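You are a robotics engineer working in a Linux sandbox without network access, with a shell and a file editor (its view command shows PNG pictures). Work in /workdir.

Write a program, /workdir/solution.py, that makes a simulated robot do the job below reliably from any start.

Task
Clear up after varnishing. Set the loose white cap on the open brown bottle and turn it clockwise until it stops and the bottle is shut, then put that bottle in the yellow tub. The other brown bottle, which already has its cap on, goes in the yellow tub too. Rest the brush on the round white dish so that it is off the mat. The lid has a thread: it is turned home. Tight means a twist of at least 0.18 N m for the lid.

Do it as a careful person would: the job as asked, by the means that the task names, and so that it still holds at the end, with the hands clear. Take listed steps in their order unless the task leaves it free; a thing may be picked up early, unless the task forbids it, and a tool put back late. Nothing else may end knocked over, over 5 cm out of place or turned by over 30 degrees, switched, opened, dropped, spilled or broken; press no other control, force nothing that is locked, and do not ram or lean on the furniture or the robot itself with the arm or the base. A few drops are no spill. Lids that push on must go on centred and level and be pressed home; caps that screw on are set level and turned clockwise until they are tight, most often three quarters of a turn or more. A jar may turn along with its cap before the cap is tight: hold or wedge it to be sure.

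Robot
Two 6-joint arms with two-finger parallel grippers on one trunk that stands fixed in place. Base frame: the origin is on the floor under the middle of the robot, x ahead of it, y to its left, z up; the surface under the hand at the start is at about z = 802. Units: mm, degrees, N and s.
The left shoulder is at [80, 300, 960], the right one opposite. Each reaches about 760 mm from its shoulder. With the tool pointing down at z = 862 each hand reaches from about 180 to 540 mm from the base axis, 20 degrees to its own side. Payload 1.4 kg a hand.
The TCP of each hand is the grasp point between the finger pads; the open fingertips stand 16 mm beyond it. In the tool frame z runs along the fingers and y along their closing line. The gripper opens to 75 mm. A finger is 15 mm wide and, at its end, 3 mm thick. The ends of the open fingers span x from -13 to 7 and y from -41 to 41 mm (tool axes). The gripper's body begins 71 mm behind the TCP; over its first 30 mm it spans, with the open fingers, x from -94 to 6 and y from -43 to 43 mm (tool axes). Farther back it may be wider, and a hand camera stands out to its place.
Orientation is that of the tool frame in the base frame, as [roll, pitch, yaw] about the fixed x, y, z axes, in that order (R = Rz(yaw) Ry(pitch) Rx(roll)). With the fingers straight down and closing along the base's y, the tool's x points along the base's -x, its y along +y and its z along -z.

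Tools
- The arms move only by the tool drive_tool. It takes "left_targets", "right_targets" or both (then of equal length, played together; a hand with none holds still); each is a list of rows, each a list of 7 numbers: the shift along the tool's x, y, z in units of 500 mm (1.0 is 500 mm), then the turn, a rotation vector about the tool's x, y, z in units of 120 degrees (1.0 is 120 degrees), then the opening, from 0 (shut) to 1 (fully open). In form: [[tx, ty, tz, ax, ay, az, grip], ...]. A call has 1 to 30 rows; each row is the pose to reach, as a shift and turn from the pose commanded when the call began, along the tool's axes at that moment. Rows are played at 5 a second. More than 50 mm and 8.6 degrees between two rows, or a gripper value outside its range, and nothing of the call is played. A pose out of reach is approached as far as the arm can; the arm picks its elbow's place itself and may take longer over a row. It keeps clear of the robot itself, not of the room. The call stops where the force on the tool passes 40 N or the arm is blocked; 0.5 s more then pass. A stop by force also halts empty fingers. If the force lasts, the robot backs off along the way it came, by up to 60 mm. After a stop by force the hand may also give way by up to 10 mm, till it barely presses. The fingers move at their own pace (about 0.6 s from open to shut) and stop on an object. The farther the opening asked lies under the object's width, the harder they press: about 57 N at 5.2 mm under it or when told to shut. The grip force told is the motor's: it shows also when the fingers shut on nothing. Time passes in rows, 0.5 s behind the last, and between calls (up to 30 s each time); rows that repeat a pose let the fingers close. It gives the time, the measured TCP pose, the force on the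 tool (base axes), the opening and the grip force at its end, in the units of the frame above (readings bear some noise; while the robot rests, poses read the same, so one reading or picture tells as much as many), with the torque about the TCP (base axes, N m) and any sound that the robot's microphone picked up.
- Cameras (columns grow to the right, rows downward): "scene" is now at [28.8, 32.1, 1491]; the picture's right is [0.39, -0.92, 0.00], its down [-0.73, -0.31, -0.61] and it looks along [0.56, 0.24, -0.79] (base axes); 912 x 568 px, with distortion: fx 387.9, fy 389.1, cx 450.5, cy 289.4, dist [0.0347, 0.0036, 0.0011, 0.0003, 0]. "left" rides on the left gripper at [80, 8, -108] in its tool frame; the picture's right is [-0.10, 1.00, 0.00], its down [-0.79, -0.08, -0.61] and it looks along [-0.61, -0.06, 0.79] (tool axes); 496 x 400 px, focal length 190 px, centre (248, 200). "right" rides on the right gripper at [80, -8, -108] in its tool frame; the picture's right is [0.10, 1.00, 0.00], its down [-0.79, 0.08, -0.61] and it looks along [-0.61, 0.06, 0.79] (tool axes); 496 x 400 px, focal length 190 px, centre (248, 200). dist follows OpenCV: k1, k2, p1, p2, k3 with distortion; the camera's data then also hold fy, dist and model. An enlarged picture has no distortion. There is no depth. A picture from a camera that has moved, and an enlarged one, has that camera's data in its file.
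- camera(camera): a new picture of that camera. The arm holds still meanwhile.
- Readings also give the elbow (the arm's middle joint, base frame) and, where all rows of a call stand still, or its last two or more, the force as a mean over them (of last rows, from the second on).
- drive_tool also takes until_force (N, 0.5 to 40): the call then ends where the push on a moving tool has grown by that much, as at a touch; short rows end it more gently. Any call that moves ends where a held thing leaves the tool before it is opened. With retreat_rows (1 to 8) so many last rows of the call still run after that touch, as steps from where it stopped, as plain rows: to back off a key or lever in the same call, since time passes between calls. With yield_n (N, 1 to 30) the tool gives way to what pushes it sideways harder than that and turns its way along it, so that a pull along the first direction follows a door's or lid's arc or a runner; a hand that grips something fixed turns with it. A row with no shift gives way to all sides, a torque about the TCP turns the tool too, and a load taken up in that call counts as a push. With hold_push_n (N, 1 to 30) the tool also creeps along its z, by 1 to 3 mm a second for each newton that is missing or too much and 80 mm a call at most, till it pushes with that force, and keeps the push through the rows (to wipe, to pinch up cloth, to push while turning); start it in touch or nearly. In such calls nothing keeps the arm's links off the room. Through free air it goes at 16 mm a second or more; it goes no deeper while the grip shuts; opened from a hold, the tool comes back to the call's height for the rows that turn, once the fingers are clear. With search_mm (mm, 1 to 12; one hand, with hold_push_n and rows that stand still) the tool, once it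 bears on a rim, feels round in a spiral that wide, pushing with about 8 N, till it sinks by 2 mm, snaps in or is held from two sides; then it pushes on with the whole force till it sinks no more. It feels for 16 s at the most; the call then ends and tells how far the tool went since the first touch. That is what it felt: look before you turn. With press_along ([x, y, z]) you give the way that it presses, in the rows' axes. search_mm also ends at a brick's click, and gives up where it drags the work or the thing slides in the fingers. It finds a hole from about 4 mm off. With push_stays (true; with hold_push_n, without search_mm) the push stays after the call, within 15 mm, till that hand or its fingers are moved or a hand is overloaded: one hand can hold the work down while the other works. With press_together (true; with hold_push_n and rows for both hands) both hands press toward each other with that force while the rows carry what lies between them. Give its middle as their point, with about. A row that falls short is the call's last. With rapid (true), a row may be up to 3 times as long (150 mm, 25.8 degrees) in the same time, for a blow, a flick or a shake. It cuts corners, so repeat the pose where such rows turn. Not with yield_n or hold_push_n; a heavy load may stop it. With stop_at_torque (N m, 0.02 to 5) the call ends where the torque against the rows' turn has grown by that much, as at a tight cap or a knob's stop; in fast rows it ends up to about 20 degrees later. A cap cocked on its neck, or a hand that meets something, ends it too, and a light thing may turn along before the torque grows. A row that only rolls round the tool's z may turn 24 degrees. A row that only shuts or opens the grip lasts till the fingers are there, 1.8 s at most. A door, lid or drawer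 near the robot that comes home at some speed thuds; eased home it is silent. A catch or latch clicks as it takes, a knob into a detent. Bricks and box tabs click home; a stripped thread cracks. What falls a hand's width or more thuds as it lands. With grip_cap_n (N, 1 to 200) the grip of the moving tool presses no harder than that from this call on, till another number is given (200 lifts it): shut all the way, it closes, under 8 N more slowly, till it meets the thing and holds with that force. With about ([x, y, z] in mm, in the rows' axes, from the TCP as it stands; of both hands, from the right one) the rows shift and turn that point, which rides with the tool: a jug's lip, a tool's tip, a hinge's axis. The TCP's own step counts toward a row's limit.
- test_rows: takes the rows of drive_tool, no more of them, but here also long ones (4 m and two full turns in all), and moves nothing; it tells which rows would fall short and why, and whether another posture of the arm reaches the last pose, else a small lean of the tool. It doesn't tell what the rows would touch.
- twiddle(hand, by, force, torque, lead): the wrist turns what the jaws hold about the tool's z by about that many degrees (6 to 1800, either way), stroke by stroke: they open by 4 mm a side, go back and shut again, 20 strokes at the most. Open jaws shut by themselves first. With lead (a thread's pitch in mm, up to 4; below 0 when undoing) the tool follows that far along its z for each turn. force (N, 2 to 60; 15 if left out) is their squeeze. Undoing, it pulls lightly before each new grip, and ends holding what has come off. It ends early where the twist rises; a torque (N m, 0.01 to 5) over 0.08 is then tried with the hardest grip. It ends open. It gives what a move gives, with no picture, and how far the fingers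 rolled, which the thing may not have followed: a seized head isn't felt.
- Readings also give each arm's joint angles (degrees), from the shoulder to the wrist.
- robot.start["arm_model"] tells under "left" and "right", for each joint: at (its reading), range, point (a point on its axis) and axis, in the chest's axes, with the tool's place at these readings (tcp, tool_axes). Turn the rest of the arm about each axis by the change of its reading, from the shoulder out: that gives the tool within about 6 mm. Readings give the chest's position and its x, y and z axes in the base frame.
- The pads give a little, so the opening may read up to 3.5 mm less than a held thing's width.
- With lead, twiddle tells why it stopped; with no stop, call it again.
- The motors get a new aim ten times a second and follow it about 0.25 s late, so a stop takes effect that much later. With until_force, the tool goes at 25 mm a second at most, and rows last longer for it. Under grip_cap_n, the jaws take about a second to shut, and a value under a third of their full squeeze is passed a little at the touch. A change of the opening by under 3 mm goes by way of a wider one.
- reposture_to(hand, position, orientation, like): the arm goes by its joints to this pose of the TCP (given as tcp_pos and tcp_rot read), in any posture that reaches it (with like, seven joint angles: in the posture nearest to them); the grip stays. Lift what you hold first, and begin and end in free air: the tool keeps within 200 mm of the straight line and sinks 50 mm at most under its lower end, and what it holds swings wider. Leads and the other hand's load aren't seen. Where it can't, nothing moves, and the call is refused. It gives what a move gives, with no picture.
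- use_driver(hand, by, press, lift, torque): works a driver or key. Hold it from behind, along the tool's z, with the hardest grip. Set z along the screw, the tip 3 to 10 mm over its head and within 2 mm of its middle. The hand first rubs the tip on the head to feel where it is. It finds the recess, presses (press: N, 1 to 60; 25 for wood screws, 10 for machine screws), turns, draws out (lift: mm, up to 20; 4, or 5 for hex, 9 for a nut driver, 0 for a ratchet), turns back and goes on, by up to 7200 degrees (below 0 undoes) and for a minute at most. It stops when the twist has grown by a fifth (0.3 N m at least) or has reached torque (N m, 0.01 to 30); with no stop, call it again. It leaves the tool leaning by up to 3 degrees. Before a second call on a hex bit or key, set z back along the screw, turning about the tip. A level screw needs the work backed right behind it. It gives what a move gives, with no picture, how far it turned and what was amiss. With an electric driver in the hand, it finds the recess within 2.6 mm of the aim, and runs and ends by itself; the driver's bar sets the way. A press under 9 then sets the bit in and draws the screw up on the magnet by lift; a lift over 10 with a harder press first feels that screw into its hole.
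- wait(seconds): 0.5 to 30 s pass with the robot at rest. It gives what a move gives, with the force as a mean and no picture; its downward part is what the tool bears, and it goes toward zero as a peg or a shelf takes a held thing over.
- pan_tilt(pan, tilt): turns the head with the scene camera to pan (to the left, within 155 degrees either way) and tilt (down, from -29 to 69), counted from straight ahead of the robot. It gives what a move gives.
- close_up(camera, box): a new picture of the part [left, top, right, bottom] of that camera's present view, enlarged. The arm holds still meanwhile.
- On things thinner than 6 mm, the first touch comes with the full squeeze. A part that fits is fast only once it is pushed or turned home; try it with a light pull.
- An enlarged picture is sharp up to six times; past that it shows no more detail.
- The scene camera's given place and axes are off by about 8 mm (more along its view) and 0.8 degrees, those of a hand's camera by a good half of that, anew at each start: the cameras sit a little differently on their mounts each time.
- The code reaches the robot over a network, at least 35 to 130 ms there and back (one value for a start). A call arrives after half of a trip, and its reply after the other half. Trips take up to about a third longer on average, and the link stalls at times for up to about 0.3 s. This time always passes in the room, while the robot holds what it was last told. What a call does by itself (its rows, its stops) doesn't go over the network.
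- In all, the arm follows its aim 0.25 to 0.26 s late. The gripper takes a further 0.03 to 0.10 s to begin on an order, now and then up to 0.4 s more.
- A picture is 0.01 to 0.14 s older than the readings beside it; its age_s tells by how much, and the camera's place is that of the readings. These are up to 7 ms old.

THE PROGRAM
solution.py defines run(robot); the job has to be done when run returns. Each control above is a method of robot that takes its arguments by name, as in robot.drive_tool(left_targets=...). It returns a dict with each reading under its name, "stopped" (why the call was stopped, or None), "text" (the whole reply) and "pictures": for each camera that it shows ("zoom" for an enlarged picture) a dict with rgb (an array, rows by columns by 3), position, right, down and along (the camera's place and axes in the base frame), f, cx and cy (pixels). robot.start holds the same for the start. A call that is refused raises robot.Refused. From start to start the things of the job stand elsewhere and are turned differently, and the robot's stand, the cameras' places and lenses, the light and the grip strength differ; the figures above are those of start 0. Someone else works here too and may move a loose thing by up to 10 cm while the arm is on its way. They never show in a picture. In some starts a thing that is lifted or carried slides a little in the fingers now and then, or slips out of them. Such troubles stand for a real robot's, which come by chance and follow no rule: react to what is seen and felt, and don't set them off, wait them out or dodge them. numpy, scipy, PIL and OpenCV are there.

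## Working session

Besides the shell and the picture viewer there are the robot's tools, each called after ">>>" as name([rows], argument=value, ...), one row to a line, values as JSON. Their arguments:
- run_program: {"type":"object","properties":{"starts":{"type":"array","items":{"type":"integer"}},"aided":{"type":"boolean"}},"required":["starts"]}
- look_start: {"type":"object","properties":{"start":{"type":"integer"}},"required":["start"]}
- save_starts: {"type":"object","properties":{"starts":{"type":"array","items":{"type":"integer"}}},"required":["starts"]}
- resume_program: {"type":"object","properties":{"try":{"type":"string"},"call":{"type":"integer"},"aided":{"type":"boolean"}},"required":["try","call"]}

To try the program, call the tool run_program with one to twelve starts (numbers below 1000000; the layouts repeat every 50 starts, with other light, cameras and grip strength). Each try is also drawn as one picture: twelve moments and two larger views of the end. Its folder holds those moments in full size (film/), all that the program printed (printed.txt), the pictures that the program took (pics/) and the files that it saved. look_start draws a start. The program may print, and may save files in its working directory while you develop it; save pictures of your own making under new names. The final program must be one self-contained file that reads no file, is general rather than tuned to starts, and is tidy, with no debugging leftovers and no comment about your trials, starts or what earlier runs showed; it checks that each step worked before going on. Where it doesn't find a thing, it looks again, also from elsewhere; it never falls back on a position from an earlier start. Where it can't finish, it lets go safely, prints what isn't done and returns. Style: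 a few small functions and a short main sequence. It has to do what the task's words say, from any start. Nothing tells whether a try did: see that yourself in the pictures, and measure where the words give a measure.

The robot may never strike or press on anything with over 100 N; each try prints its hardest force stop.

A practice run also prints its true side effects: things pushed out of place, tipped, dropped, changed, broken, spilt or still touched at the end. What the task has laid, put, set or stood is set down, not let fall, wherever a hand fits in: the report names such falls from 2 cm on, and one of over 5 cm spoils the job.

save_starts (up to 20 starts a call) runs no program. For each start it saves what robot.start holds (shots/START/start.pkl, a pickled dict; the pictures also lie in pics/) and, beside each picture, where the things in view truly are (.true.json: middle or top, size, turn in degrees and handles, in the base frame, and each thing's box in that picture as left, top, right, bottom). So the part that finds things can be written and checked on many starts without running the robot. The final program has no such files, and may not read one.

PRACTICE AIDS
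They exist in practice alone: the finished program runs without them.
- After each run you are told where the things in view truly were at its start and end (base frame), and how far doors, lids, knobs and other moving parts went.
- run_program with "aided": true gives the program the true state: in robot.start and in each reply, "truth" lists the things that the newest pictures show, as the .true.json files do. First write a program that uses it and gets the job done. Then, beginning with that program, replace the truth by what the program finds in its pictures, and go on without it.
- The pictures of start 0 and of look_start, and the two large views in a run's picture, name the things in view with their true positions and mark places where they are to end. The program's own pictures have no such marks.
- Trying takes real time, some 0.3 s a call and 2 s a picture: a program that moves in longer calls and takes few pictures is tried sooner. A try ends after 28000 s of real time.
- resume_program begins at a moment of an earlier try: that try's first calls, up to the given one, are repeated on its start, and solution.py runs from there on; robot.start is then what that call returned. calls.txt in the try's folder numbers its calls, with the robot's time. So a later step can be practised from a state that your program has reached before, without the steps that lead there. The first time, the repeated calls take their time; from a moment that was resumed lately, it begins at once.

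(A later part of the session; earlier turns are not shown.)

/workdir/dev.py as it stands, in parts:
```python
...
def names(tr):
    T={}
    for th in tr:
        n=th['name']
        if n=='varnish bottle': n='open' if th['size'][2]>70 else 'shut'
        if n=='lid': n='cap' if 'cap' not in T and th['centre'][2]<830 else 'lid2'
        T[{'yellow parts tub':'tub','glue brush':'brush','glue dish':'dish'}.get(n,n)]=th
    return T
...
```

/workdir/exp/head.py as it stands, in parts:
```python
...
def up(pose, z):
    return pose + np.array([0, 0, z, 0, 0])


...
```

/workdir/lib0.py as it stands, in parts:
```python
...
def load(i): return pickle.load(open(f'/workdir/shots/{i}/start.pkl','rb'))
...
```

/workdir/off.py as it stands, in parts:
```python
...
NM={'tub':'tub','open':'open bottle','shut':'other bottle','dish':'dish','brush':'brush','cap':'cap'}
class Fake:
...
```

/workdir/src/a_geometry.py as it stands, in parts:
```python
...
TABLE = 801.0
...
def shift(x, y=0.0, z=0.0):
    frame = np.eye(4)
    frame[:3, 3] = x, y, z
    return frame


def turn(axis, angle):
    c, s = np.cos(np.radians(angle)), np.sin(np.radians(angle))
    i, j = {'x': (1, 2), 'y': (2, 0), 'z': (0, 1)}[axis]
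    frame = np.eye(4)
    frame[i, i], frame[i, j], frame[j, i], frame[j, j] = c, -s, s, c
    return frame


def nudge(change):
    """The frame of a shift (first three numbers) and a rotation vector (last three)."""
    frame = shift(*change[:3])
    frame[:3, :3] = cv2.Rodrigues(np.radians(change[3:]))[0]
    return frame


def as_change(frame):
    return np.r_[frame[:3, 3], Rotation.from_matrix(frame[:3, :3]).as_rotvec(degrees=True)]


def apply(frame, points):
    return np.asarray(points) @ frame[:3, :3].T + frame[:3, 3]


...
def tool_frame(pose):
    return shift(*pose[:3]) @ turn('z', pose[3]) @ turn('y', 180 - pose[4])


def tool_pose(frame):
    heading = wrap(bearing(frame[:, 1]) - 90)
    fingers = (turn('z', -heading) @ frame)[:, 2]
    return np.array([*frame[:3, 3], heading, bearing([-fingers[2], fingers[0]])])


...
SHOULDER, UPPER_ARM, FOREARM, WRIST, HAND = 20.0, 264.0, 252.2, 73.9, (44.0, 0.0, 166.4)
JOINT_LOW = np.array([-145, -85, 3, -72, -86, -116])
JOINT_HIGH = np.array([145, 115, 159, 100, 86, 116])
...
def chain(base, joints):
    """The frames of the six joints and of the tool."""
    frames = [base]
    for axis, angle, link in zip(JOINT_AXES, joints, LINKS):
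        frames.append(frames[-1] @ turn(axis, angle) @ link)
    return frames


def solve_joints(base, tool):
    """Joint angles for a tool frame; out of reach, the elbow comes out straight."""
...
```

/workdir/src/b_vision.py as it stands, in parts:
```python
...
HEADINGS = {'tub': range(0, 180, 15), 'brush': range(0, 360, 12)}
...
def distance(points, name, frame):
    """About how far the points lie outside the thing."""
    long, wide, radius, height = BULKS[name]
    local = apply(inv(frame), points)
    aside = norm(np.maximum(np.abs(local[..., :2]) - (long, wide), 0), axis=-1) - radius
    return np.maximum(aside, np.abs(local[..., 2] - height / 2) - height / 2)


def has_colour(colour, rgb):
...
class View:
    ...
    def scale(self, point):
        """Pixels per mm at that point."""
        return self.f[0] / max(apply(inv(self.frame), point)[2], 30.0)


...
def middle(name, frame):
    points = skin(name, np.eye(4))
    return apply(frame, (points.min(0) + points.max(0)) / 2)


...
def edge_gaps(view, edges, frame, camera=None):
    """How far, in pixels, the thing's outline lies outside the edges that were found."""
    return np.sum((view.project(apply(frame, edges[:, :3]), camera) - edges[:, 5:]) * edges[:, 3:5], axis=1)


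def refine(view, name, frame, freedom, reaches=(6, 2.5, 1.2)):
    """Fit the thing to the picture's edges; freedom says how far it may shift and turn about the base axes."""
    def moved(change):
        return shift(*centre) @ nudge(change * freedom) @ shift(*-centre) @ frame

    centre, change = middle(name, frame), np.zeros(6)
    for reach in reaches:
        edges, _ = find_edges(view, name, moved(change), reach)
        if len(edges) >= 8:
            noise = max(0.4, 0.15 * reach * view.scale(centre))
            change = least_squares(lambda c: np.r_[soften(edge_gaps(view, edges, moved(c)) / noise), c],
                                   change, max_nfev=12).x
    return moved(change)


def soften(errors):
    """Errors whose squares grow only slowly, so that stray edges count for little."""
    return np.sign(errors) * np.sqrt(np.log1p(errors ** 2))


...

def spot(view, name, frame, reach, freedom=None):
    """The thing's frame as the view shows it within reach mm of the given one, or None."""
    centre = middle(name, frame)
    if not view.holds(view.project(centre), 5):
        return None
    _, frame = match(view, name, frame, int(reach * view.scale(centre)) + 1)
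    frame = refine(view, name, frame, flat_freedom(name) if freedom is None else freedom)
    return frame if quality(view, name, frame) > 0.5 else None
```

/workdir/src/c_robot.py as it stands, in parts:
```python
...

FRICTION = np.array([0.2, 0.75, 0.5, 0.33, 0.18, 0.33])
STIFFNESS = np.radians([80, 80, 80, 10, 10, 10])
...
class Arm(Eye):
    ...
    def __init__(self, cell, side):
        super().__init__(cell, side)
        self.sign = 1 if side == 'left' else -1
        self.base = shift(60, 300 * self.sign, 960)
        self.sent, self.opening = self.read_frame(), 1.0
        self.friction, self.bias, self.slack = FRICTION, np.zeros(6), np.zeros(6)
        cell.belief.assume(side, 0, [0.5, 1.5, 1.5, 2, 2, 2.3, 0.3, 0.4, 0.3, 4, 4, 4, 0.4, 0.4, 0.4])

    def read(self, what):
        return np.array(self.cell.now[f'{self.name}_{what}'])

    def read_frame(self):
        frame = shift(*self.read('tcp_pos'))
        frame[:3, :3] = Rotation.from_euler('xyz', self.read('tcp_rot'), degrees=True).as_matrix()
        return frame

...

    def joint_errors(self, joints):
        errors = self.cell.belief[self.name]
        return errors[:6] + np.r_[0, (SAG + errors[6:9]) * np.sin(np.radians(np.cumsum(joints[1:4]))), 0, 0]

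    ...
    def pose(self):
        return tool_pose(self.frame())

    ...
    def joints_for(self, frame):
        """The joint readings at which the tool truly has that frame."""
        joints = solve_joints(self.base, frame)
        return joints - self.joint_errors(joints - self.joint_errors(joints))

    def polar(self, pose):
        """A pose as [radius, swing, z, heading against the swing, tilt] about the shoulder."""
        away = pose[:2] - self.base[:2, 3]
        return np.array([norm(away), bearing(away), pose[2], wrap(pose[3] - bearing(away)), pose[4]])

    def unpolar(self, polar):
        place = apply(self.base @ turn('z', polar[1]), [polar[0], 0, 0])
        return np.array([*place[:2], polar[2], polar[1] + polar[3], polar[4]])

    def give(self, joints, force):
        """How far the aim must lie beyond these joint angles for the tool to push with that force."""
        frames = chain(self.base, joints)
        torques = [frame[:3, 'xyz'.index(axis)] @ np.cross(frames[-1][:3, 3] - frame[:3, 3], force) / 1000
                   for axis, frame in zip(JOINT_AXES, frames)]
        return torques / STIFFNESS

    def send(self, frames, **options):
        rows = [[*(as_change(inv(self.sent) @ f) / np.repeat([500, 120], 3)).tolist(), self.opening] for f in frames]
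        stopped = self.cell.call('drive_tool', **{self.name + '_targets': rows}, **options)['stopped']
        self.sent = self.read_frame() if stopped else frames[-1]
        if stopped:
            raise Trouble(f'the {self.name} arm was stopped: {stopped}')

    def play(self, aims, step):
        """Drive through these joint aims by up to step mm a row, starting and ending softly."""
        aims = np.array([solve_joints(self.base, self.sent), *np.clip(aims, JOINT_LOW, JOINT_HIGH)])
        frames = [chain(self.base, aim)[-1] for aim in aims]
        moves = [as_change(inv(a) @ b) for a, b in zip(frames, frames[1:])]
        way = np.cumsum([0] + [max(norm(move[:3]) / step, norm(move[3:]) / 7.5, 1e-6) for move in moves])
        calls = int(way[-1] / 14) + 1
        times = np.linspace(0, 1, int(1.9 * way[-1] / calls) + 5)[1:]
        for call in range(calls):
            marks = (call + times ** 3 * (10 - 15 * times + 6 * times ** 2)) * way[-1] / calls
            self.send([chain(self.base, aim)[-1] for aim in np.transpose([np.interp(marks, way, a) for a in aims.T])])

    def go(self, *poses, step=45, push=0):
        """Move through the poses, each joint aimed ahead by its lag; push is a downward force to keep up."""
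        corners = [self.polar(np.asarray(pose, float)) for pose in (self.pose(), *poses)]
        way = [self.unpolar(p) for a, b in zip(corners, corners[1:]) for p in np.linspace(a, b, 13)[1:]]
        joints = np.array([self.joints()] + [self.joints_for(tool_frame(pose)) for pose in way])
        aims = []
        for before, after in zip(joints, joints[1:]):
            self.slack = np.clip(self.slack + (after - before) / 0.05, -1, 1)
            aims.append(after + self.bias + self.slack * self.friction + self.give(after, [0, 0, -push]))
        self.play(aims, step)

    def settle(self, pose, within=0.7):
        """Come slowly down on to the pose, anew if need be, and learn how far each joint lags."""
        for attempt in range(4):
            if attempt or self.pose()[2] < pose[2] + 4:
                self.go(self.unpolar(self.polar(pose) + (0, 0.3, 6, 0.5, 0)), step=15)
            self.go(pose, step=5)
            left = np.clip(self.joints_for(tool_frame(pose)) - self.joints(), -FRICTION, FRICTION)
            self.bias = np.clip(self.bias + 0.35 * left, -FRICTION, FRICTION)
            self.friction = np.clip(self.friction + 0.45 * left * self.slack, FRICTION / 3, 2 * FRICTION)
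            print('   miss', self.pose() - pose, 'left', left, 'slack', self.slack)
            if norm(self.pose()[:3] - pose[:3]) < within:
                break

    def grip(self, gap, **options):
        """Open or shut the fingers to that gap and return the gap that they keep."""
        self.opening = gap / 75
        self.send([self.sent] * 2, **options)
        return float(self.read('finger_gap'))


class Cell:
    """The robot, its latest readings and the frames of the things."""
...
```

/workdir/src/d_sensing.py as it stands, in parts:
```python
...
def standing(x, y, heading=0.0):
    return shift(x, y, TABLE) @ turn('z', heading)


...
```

View /workdir/v/m.png

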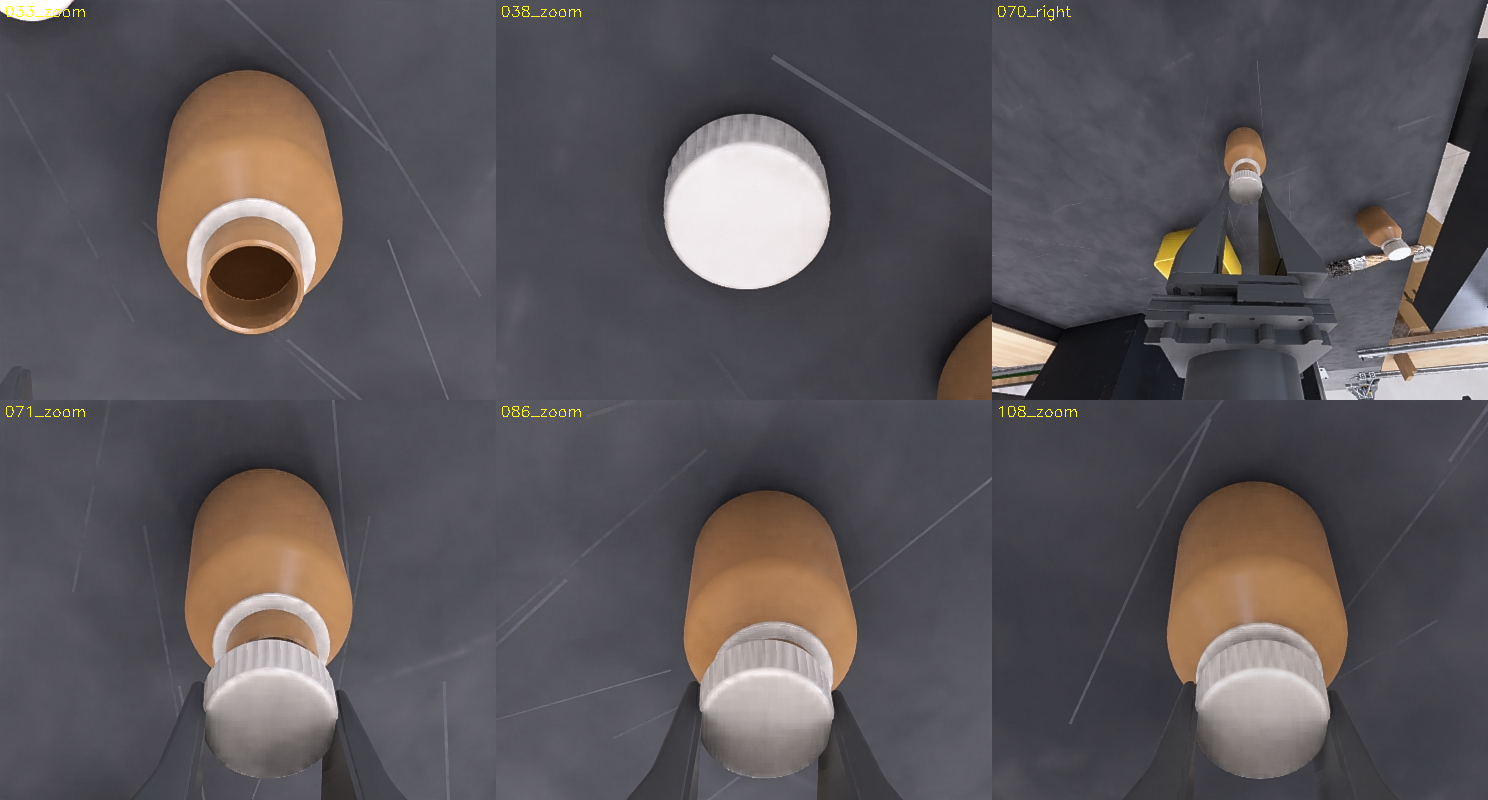

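```bash
cd /workdir
cat > src/e_planning.py <<'E'
# ---------------------------------------------------------------- choosing grips and poses

FINGER_END = np.array([6.5, 0, 16])
GRIPS = {'cap': [(0, 0.5, 26)], 'capped bottle': [(0, 67, 26)], 'other bottle': [(0, 59, 26)],
         'brush': [(20, 1, 38), (-62, 1, 22)]}
TILTS = (10, 20, 30, 37, 44, 50, 58, 65, 72)
EASY_ROOM = np.array([10, 10, 60, 15, 40, 40])
RISE = shift(0, 0, 65)


def hand_points(gap):
    """Points on the fingers, the gripper's body and the camera, in the tool frame."""
    fingers = [(x, side * (gap / 2 + thick), 16 - 87 * back) for back in np.linspace(0, 1, 9) for side in (-1, 1)
               for thick in (0, 3 + 17 * back) for x in np.linspace(7, -8 - 86 * back, 2 + int(6 * back))]
    body = itertools.product(np.linspace(-94, 7, 6), np.linspace(-55, 55, 7), [-75])
    camera = itertools.product((20, 45, 70, 95), (-20, 0, 20), (-100, -125))
    return np.array([*fingers, *body, *camera])


def holds(name):
    """The ways to hold the thing, as (its frame in the tool's, its width there)."""
    for (along, height, width), tilt in itertools.product(GRIPS[name], TILTS):
        for heading in (0, 180) if name in HEADINGS else (0,):
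            finger_end = shift(along, 0, height) @ turn('z', heading) @ shift(tilt / 8 - 5) @ turn('y', 180 - tilt)
            yield shift(*FINGER_END) @ inv(finger_end), width


def turned(frames, step=15):
    return [frame @ turn('z', angle) for frame in frames for angle in range(0, 360, step)]


def strain(arm, tool):
    """How awkward the tool frame is for the arm: near its limits, twisted, or swung out toward the fixtures."""
    joints = arm.joints_for(tool)
    room = np.minimum(joints - JOINT_LOW, JOINT_HIGH - joints)
    if room.min() < 4:
        return np.inf
    outward = max(arm.sign * joints[0] + 10, 0)
    return np.sum((np.maximum(EASY_ROOM - room, 0) / 25) ** 2) + norm(joints[4:] / 90) ** 2 + (outward / 20) ** 2


def clearance(cell, points, but):
    return min([distance(points, name, frame).min() for name, frame in cell.things.items() if name not in but] + [99])


def crowding(cell, tool, gap, but):
    """How near the hand comes to the things, and its camera to the mat (0 if it is well clear)."""
    points = apply(tool, hand_points(gap))
    room = min(clearance(cell, points, but), points[-24:, 2].min() - TABLE)
    return np.inf if room < 4 else (max(22 - room, 0) / 8) ** 2


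def best_place(cell, arm, held, places, gap, but, moves=(RISE,)):
    """Of the (cost, frame) places for a held thing, the one where the hand is best off, also after the moves."""
    def tools(frame):
        return [frame @ move @ inv(held) for move in (np.eye(4), *moves)]

    ahead = [(cost, frame) for cost, frame in places if abs(arm.polar(tool_pose(frame @ inv(held)))[3]) < 115]
    rated = [(cost + max(strain(arm, tool) for tool in tools(frame)), frame) for cost, frame in ahead]
    best = np.inf, None
    for cost, frame in sorted(rated, key=lambda place: place[0]):
        if cost >= best[0]:
            break
        cost += max(crowding(cell, tool, gap, but) for tool in tools(frame))
        best = min(best, (cost, frame), key=lambda place: place[0])
    return best
E
cat > t19.py <<'E'
exec(open('off.py').read())
import json
def mkcell(n):
    st=pickle.load(open(f'shots/{n}/start.pkl','rb')); cell=Cell(Fake(st))
    tr={}
    for c in ('scene','left','right'):
        try: tr.update(dev.names(json.load(open(f'shots/{n}/pics/000_{c}.true.json'))['things']))
        except FileNotFoundError: pass
    for k,v in NM.items():
        if k in tr: cell.things[v]=standing(*tr[k]['centre'][:2],tr[k]['yaw'] if v in HEADINGS else 0)
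    cell.tr=tr
    return cell
def plan(cell,name,places,but,moves=(RISE,)):
    out=[]
    f=cell.things[name]
    starts=[(0,g) for g in ([f] if name in HEADINGS else turned([f]))]
    for arm in cell.arms:
        for held,w in holds(name):
            c1,a=best_place(cell,arm,held,starts,w+22,[name])
            if c1==np.inf: continue
            c2,b=best_place(cell,arm,held,places,w+14,[name]+but,moves)
            if c2<np.inf: out.append((c1+c2,c1,c2,arm,w,arm.polar(tool_pose(a@inv(held))),arm.polar(tool_pose(b@inv(held))),arm.joints_for(b@inv(held))[2]))
    if not out: return 'NONE'
    c,c1,c2,arm,w,a,b,e=min(out,key=lambda o:o[0])
    return f'{arm.name[0]} w{w} t{a[4]:.0f} c{c1:.1f}+{c2:.1f} r{a[0]:.0f}/{b[0]:.0f} h{a[3]:.0f}/{b[3]:.0f} e{e:.0f}'
if __name__=='__main__':
  for n in range(40):
    cell=mkcell(n); T=cell.things
    if len(T)<6: print(n,'missing',set(NM.values())-set(T)); continue
    t=time.time()
    a=plan(cell,'cap',[(0,g) for g in turned([T['open bottle']@shift(0,0,72)])],['open bottle'],(RISE,turn('z',-45),turn('z',-90)))
    del T['cap'],T['open bottle']
    spots=[T['tub']@shift(x,y,5) for x in (-32,32) for y in (-17,0,17)]
    b=plan(cell,'other bottle',[(0,g) for g in turned(spots)],['tub'])
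    del T['other bottle']
    c=plan(cell,'brush',[(0,g@shift(-15)) for g in turned([T['dish']@shift(0,0,29)])],['dish'])
    print(n,'|',a,'|',b,'|',c,f'{time.time()-t:.1f}s')
E
python3 t19.py
```

```text
0 | l w26 t37 c0.1+0.5 r551/367 h17/43 e105 | l w26 t44 c0.8+0.0 r351/548 h55/5 e73 | l w22 t30 c1.8+1.1 r283/487 h44/32 e72 0.9s
1 | r w26 t44 c0.5+0.7 r611/523 h7/48 e63 | l w26 t72 c2.0+1.9 r550/716 h-1/6 e41 | l w22 t37 c1.1+0.2 r403/542 h76/16 e66 0.7s
2 | r w26 t37 c0.0+0.4 r535/437 h-1/50 e83 | l w26 t65 c0.7+0.7 r447/684 h44/0 e49 | l w38 t44 c0.9+0.0 r391/567 h-57/6 e70 0.9s
3 | r w26 t37 c0.1+0.5 r548/458 h-4/53 e75 | l w26 t65 c0.1+0.2 r528/656 h7/-1 e62 | l w38 t50 c3.5+1.4 r461/648 h-39/7 e43 0.8s
4 | r w26 t44 c0.0+0.6 r496/516 h-6/49 e64 | r w26 t58 c0.0+0.0 r536/604 h-5/-0 e74 | l w38 t44 c2.4+0.6 r296/599 h-78/0 e57 1.1s
5 | r w26 t10 c0.0+0.3 r422/316 h3/42 e96 | l w26 t30 c0.0+0.0 r394/484 h-2/-4 e74 | l w38 t30 c1.0+0.1 r312/508 h60/3 e69 1.2s
6 | r w26 t44 c0.1+0.4 r514/490 h-16/45 e76 | l w26 t58 c0.0+0.1 r523/629 h-4/4 e64 | l w22 t30 c0.1+0.1 r402/513 h-9/8 e67 0.9s
7 | r w26 t37 c0.0+0.8 r512/468 h5/56 e70 | l w26 t50 c0.1+0.1 r467/602 h5/1 e63 | l w38 t44 c3.7+3.3 r310/640 h-90/6 e34 1.0s
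8 | r w26 t30 c0.1+0.3 r498/457 h25/45 e73 | r w26 t65 c0.0+0.0 r534/641 h-5/-4 e68 | l w38 t37 c3.0+1.0 r343/570 h92/9 e56 0.9s
9 | r w26 t37 c0.1+0.5 r536/410 h-4/39 e96 | r w26 t58 c0.1+0.0 r496/614 h-4/7 e69 | l w38 t37 c0.4+0.3 r395/560 h-2/5 e61 0.7s
10 | r w26 t20 c0.8+0.3 r477/395 h-55/45 e82 | r w26 t50 c0.1+0.1 r471/595 h2/-2 e66 | l w38 t44 c1.7+0.1 r352/586 h15/-5 e62 1.0s
11 | r w26 t44 c0.2+0.7 r570/395 h22/48 e101 | r w26 t65 c0.0+0.5 r545/678 h-6/3 e52 | l w38 t44 c0.3+0.1 r428/560 h17/16 e71 0.8s
12 | r w26 t37 c0.0+0.4 r518/485 h-6/41 e73 | l w26 t50 c0.0+0.0 r495/575 h7/-5 e73 | l w22 t30 c0.7+0.1 r343/521 h-59/10 e64 0.9s
13 | r w26 t44 c0.0+0.4 r586/445 h1/44 e90 | l w26 t58 c0.1+0.0 r498/612 h-4/7 e70 | l w38 t44 c3.0+1.3 r388/582 h89/16 e62 0.8s
14 | r w26 t30 c0.2+0.4 r520/417 h24/49 e84 | r w26 t65 c0.3+0.8 r492/685 h24/-7 e48 | l w22 t44 c0.6+0.7 r409/585 h11/9 e62 0.7s
15 | r w26 t44 c0.0+0.5 r578/423 h-9/52 e91 | l w26 t72 c2.2+1.8 r522/716 h16/0 e41 | l w38 t37 c0.2+0.2 r411/551 h13/4 e65 0.8s
16 | r w26 t37 c0.2+0.5 r539/466 h30/52 e73 | r w26 t65 c0.0+0.0 r612/634 h4/-0 e71 | l w22 t30 c2.3+0.4 r334/442 h33/43 e84 0.9s
17 | r w26 t30 c0.1+0.5 r503/359 h-25/37 e103 | r w26 t65 c0.3+0.2 r494/664 h-27/4 e59 | l w38 t44 c1.2+0.3 r407/594 h-73/8 e58 1.1s
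18 | r w26 t37 c0.0+0.4 r508/474 h6/48 e73 | r w26 t65 c0.0+0.0 r558/637 h-7/-5 e70 | l w38 t20 c0.1+0.7 r362/463 h1/9 e70 1.0s
19 | r w26 t37 c0.0+0.4 r540/452 h0/46 e81 | l w26 t65 c0.6+0.6 r456/681 h44/-3 e50 | l w38 t44 c1.8+0.7 r336/608 h32/2 e53 1.0s
20 | r w26 t37 c0.6+1.8 r520/424 h-38/14 e99 | r w26 t58 c0.6+0.1 r430/626 h-39/7 e65 | l w38 t37 c0.1+0.0 r487/509 h-25/-5 e80 1.1s
21 | r w26 t10 c0.1+0.3 r441/358 h3/52 e84 | r w26 t50 c0.2+0.0 r448/590 h-17/-7 e67 | l w22 t44 c1.2+0.5 r345/596 h-71/1 e58 1.4s
22 | r w26 t20 c0.0+0.4 r471/410 h-6/42 e78 | r w26 t58 c0.4+0.0 r448/606 h-40/-7 e73 | l w22 t44 c1.3+0.1 r354/584 h73/-6 e63 1.2s
23 | r w26 t20 c0.1+0.3 r477/337 h-5/43 e98 | r w26 t50 c0.2+0.0 r447/582 h22/1 e71 | l w38 t37 c1.1+0.1 r323/547 h-62/7 e66 1.2s
24 missing {'cap'}
25 | r w26 t30 c0.1+0.4 r526/404 h-4/50 e87 | r w26 t65 c0.3+0.9 r488/688 h-35/-5 e47 | l w38 t37 c0.9+0.2 r497/461 h-64/15 e94 1.4s
26 | r w26 t30 c1.1+0.6 r526/456 h-4/30 e78 | r w26 t50 c0.4+0.0 r419/585 h-35/-7 e69 | r w22 t44 c0.9+0.0 r490/549 h67/-7 e76 1.0s
27 | r w26 t30 c0.0+0.5 r485/344 h-1/38 e106 | r w26 t50 c0.0+0.0 r505/579 h-2/-4 e71 | l w22 t44 c1.9+0.2 r316/592 h-57/6 e60 1.8s
28 | r w26 t20 c0.2+0.3 r468/368 h-0/48 e90 | r w26 t50 c0.4+0.0 r420/590 h-35/-6 e67 | l w38 t44 c1.0+0.2 r438/592 h71/2 e60 1.1s
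29 | r w26 t44 c0.0+0.5 r568/491 h5/38 e81 | l w26 t50 c0.5+0.1 r412/590 h47/-7 e67 | l w38 t44 c2.3+0.7 r437/584 h-62/9 e63 0.9s
30 | r w26 t20 c0.4+0.3 r468/356 h-13/47 e93 | l w26 t58 c0.0+0.0 r507/606 h2/-2 e73 | l w38 t44 c0.9+0.0 r406/554 h65/8 e74 1.4s
31 | r w26 t44 c0.9+0.6 r603/454 h-29/48 e86 | l w26 t58 c0.0+0.0 r513/605 h-5/0 e73 | l w22 t37 c1.6+0.1 r398/544 h82/6 e67 1.1s
32 | l w26 t44 c0.3+0.5 r604/467 h-6/53 e78 | r w26 t65 c0.0+0.2 r563/665 h-7/-4 e58 | l w38 t30 c0.1+0.9 r413/507 h-1/20 e68 1.1s
33 | r w26 t20 c0.0+0.4 r474/343 h4/51 e96 | l w26 t50 c0.3+0.0 r433/591 h23/-2 e67 | l w38 t10 c0.5+0.4 r324/415 h-64/-18 e71 0.9s
34 | r w26 t10 c0.0+0.4 r424/274 h7/38 e106 | r w26 t44 c0.2+0.2 r420/577 h-15/-4 e63 | l w38 t37 c0.2+0.1 r414/553 h22/6 e64 1.0s
35 | r w26 t30 c0.7+0.4 r353/389 h61/52 e90 | r w26 t37 c0.2+0.3 r393/547 h4/-7 e62 | l w38 t20 c1.0+0.1 r279/466 h37/6 e68 1.1s
36 | r w26 t44 c1.0+0.7 r517/400 h21/34 e107 | r w26 t44 c0.1+0.0 r436/542 h5/-1 e76 | l w38 t37 c0.5+0.0 r388/531 h47/5 e72 0.8s
37 | r w26 t10 c0.0+0.3 r413/304 h-5/40 e99 | r w26 t44 c0.0+0.1 r460/571 h5/1 e65 | l w38 t20 c2.2+0.1 r230/471 h-79/5 e67 0.9s
38 | r w26 t10 c0.5+0.3 r422/374 h-21/50 e79 | r w26 t30 c0.0+0.0 r409/468 h2/2 e79 | l w38 t10 c0.2+0.0 r297/417 h-6/-8 e71 1.0s
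39 | r w26 t44 c1.4+1.0 r585/523 h21/43 e66 | r w26 t72 c2.4+1.9 r493/715 h-37/7 e41 | l w38 t37 c0.1+0.1 r436/550 h14/7 e65 0.5s
```

```bash
cd /workdir && python3 - <<'E'
import json,numpy as np,dev
R=[]
for n in range(40):
    tr={}
    for c in ('scene','left','right'):
        try: tr.update(dev.names(json.load(open(f'shots/{n}/pics/000_{c}.true.json'))['things']))
        except FileNotFoundError: pass
    s=tr.get('long spacer block'); r=tr.get('taped riser block')
    if s is None and r is not None: s={'centre':[r['centre'][0]-32,r['centre'][1]-1098]}
    if s is None: continue
    xe=s['centre'][0]-310; ye=s['centre'][1]
    th=[tr[k]['centre'] for k in ('open','shut','cap','brush','dish','tub') if k in tr]
    R.append((n,xe,ye,min(t[0] for t in th)-xe,min(t[1] for t in th)-ye,ye+1098-100-max(t[1] for t in th)))
R=np.array(R); print(R.astype(int).T)
E
python3 - <<'E'
import re
p='/workdir/src/c_robot.py'; s=open(p).read()
a=s.index("    def play(self"); b=s.index("    def grip(self")
s=s[:a]+'''    def play(self, aims, step):
        """Drive through these joint aims by up to step mm a row, starting and ending softly."""
        aims = np.array([self.aim(), *np.clip(aims, JOINT_LOW, JOINT_HIGH)])
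        frames = [chain(self.base, aim)[-1] for aim in aims]
        moves = [as_change(inv(a) @ b) for a, b in zip(frames, frames[1:])]
        way = np.cumsum([0] + [max(norm(move[:3]), 6 * norm(move[3:]), 1e-6) / step for move in moves])
        calls = int(way[-1] / 13) + 1
        times = np.linspace(0, 1, int(1.9 * way[-1] / calls) + 4)[1:]
        for call in range(calls):
            marks = (call + times ** 3 * (10 - 15 * times + 6 * times ** 2)) * way[-1] / calls
            self.send([chain(self.base, aim)[-1] for aim in np.transpose([np.interp(marks, way, a) for a in aims.T])])

    def go(self, *poses, step=45, push=0):
        """Move through the poses, each joint aimed ahead by its friction; push is a downward force to keep up."""
        corners = [self.polar(np.asarray(pose, float)) for pose in (self.pose(), *poses)]
        way = [self.unpolar(p) for a, b in zip(corners, corners[1:]) for p in np.linspace(a, b, 13)[1:]]
        joints = np.array([self.joints()] + [self.joints_for(tool_frame(pose)) for pose in way])
        aims, slack = [], np.zeros(6)
        for before, after in zip(joints, joints[1:]):
            slack = np.clip(slack + (after - before) / PLAY, -1, 1)
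            aims.append(after + slack * FRICTION + self.give(after, push))
        self.play(aims, step)

    def settle(self, pose, within=1.5):
        """Go slowly to the pose, then urge on the joints that stick short of it."""
        self.go(pose, step=12)
        goal = self.joints_for(tool_frame(pose))
        urge = (self.aim() - goal) / FRICTION
        for tries in range(12):
            if norm((self.pose() - pose)[:3] * (1, 1, 0.6)) < within:
                break
            left = goal - self.joints()
            way = np.sign(left) * (np.abs(left) > PLAY)
            urge = np.clip(np.where(way * urge > 0, urge + 0.3 * way, 0.6 * way), -2.5, 2.5)
            self.send([chain(self.base, np.clip(goal + urge * FRICTION, JOINT_LOW, JOINT_HIGH))[-1]])
        print('   settled', tries, self.pose() - pose)  # DEV

    def dip(self, depth, push):
        """Sink from the shoulder alone, so that the other joints add no sideways error."""
        joints = self.joints()
        joints[1] += np.degrees(depth / (self.polar(self.pose())[0] - SHOULDER)) + FRICTION[1]
        self.play([joints, joints + self.give(joints, push)], 6)

'''+s[b:]
s=s.replace('''    def give(self, joints, force):
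        """How far the aim must lie beyond these joint angles for the tool to push with that force."""
        frames = chain(self.base, joints)
        torques = [frame[:3, 'xyz'.index(axis)] @ np.cross(frames[-1][:3, 3] - frame[:3, 3], force) / 1000
''','''    def give(self, joints, push):
        """How far the aim must lie beyond these joint angles for the tool to push down with that force."""
        frames = chain(self.base, joints)
        torques = [frame[:3, 'xyz'.index(axis)] @ np.cross(frames[-1][:3, 3] - frame[:3, 3], [0, 0, -push]) / 1000
''')
s=s.replace('''        self.sent, self.opening = self.read_frame(), 1.0
        self.friction, self.bias, self.slack = FRICTION, np.zeros(6), np.zeros(6)
''','''        self.sent, self.opening, self.load = self.read_frame(), 1.0, None
''')
s=s.replace('''    def joint_errors(self''','''    def aim(self):
        return solve_joints(self.base, self.sent)

    def joint_errors(self''')
s=s.replace("FRICTION = np.array([0.2, 0.75, 0.5, 0.33, 0.18, 0.33])","FRICTION = np.array([0.22, 0.65, 0.35, 0.25, 0.17, 0.33])\nPLAY = np.array([0.05, 0.12, 0.12, 0.15, 0.12, 0.3])")
s=s.replace("2.3, 0.3, 0.4, 0.3, 4","2.3, 0.5, 0.4, 0.3, 4")
open(p,'w').write(s)

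p='/workdir/src/b_vision.py'; s=open(p).read()
s=s.replace('''    aside = norm(np.maximum(np.abs(local[..., :2]) - (long, wide), 0), axis=-1) - radius
''','''    aside = norm(np.maximum(np.abs(local[..., :2]) - (long, wide), 0), axis=-1) - radius
    if name == 'tub':
        aside = np.abs(aside + 2) - 2
''')
s=s.replace('''        return shift(*centre) @ nudge(change * freedom) @ shift(*-centre) @ frame

    centre, change = middle(name, frame), np.zeros(6)
''','''        return shift(*centre) @ nudge(change[:6] * freedom) @ shift(*-centre) @ frame

    def misfit(change):
        swell = 0.3 * change[6] * view.scale(centre)
        return np.r_[soften((edge_gaps(view, edges, moved(change)) + swell) / noise), change]

    centre, change = middle(name, frame), np.zeros(7)
''')
s=s.replace('''            change = least_squares(lambda c: np.r_[soften(edge_gaps(view, edges, moved(c)) / noise), c],
                                   change, max_nfev=12).x
''','''            change = least_squares(misfit, change, max_nfev=12).x
''')
s=s.replace("\n\n\n\n\ndef spot","\n\n\ndef spot")
open(p,'w').write(s)
E
```

```text
[[   0    1    2    3    4    5    6    7    8    9   10   11   12   13
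    14   15   16   17   18   19   20   21   22   23   24   25   26   27
    28   29   30   31   32   33   34   35   36   37   38   39]
 [ 260  310  310  410  260  260  310  260  260  260  260  360  310  260
   310  210  260  360  260  210  310  310  260  310  260  210  310  260
   260  310  260  260  260  210  210  210  310  260  210  210]
 [-436 -486 -486 -536 -486 -486 -486 -486 -536 -536 -536 -386 -486 -436
  -336 -486 -486 -486 -486 -436 -536 -486 -486 -536 -486 -536 -486 -486
  -536 -486 -486 -436 -436 -486 -636 -486 -436 -436 -436 -636]
 [ 124  166  127   75   82   66  150   95  140  159  124   89   72  159
    79  238  150   58  141  200  136   62  114   37   89  217  150   77
   150  143  148  198  150  116   69   68   58   18   68  224]
 [ 440  276  332  276  362  276  197  276  410  276  321  168  243  276
    96  276  459  241  392  276  132  234  235  276  196  276   88  320
   238  428  169  236  348  276  398  276   85  238  179  276]
 [  97  205  275  245  215  240  280  280   96  212  261  320  298  121
   315  250   46  298  163  287  253  221  285  231  422  160  440  227
   339  147  288  315  168  191  121  257  443  304  313  126]]
```

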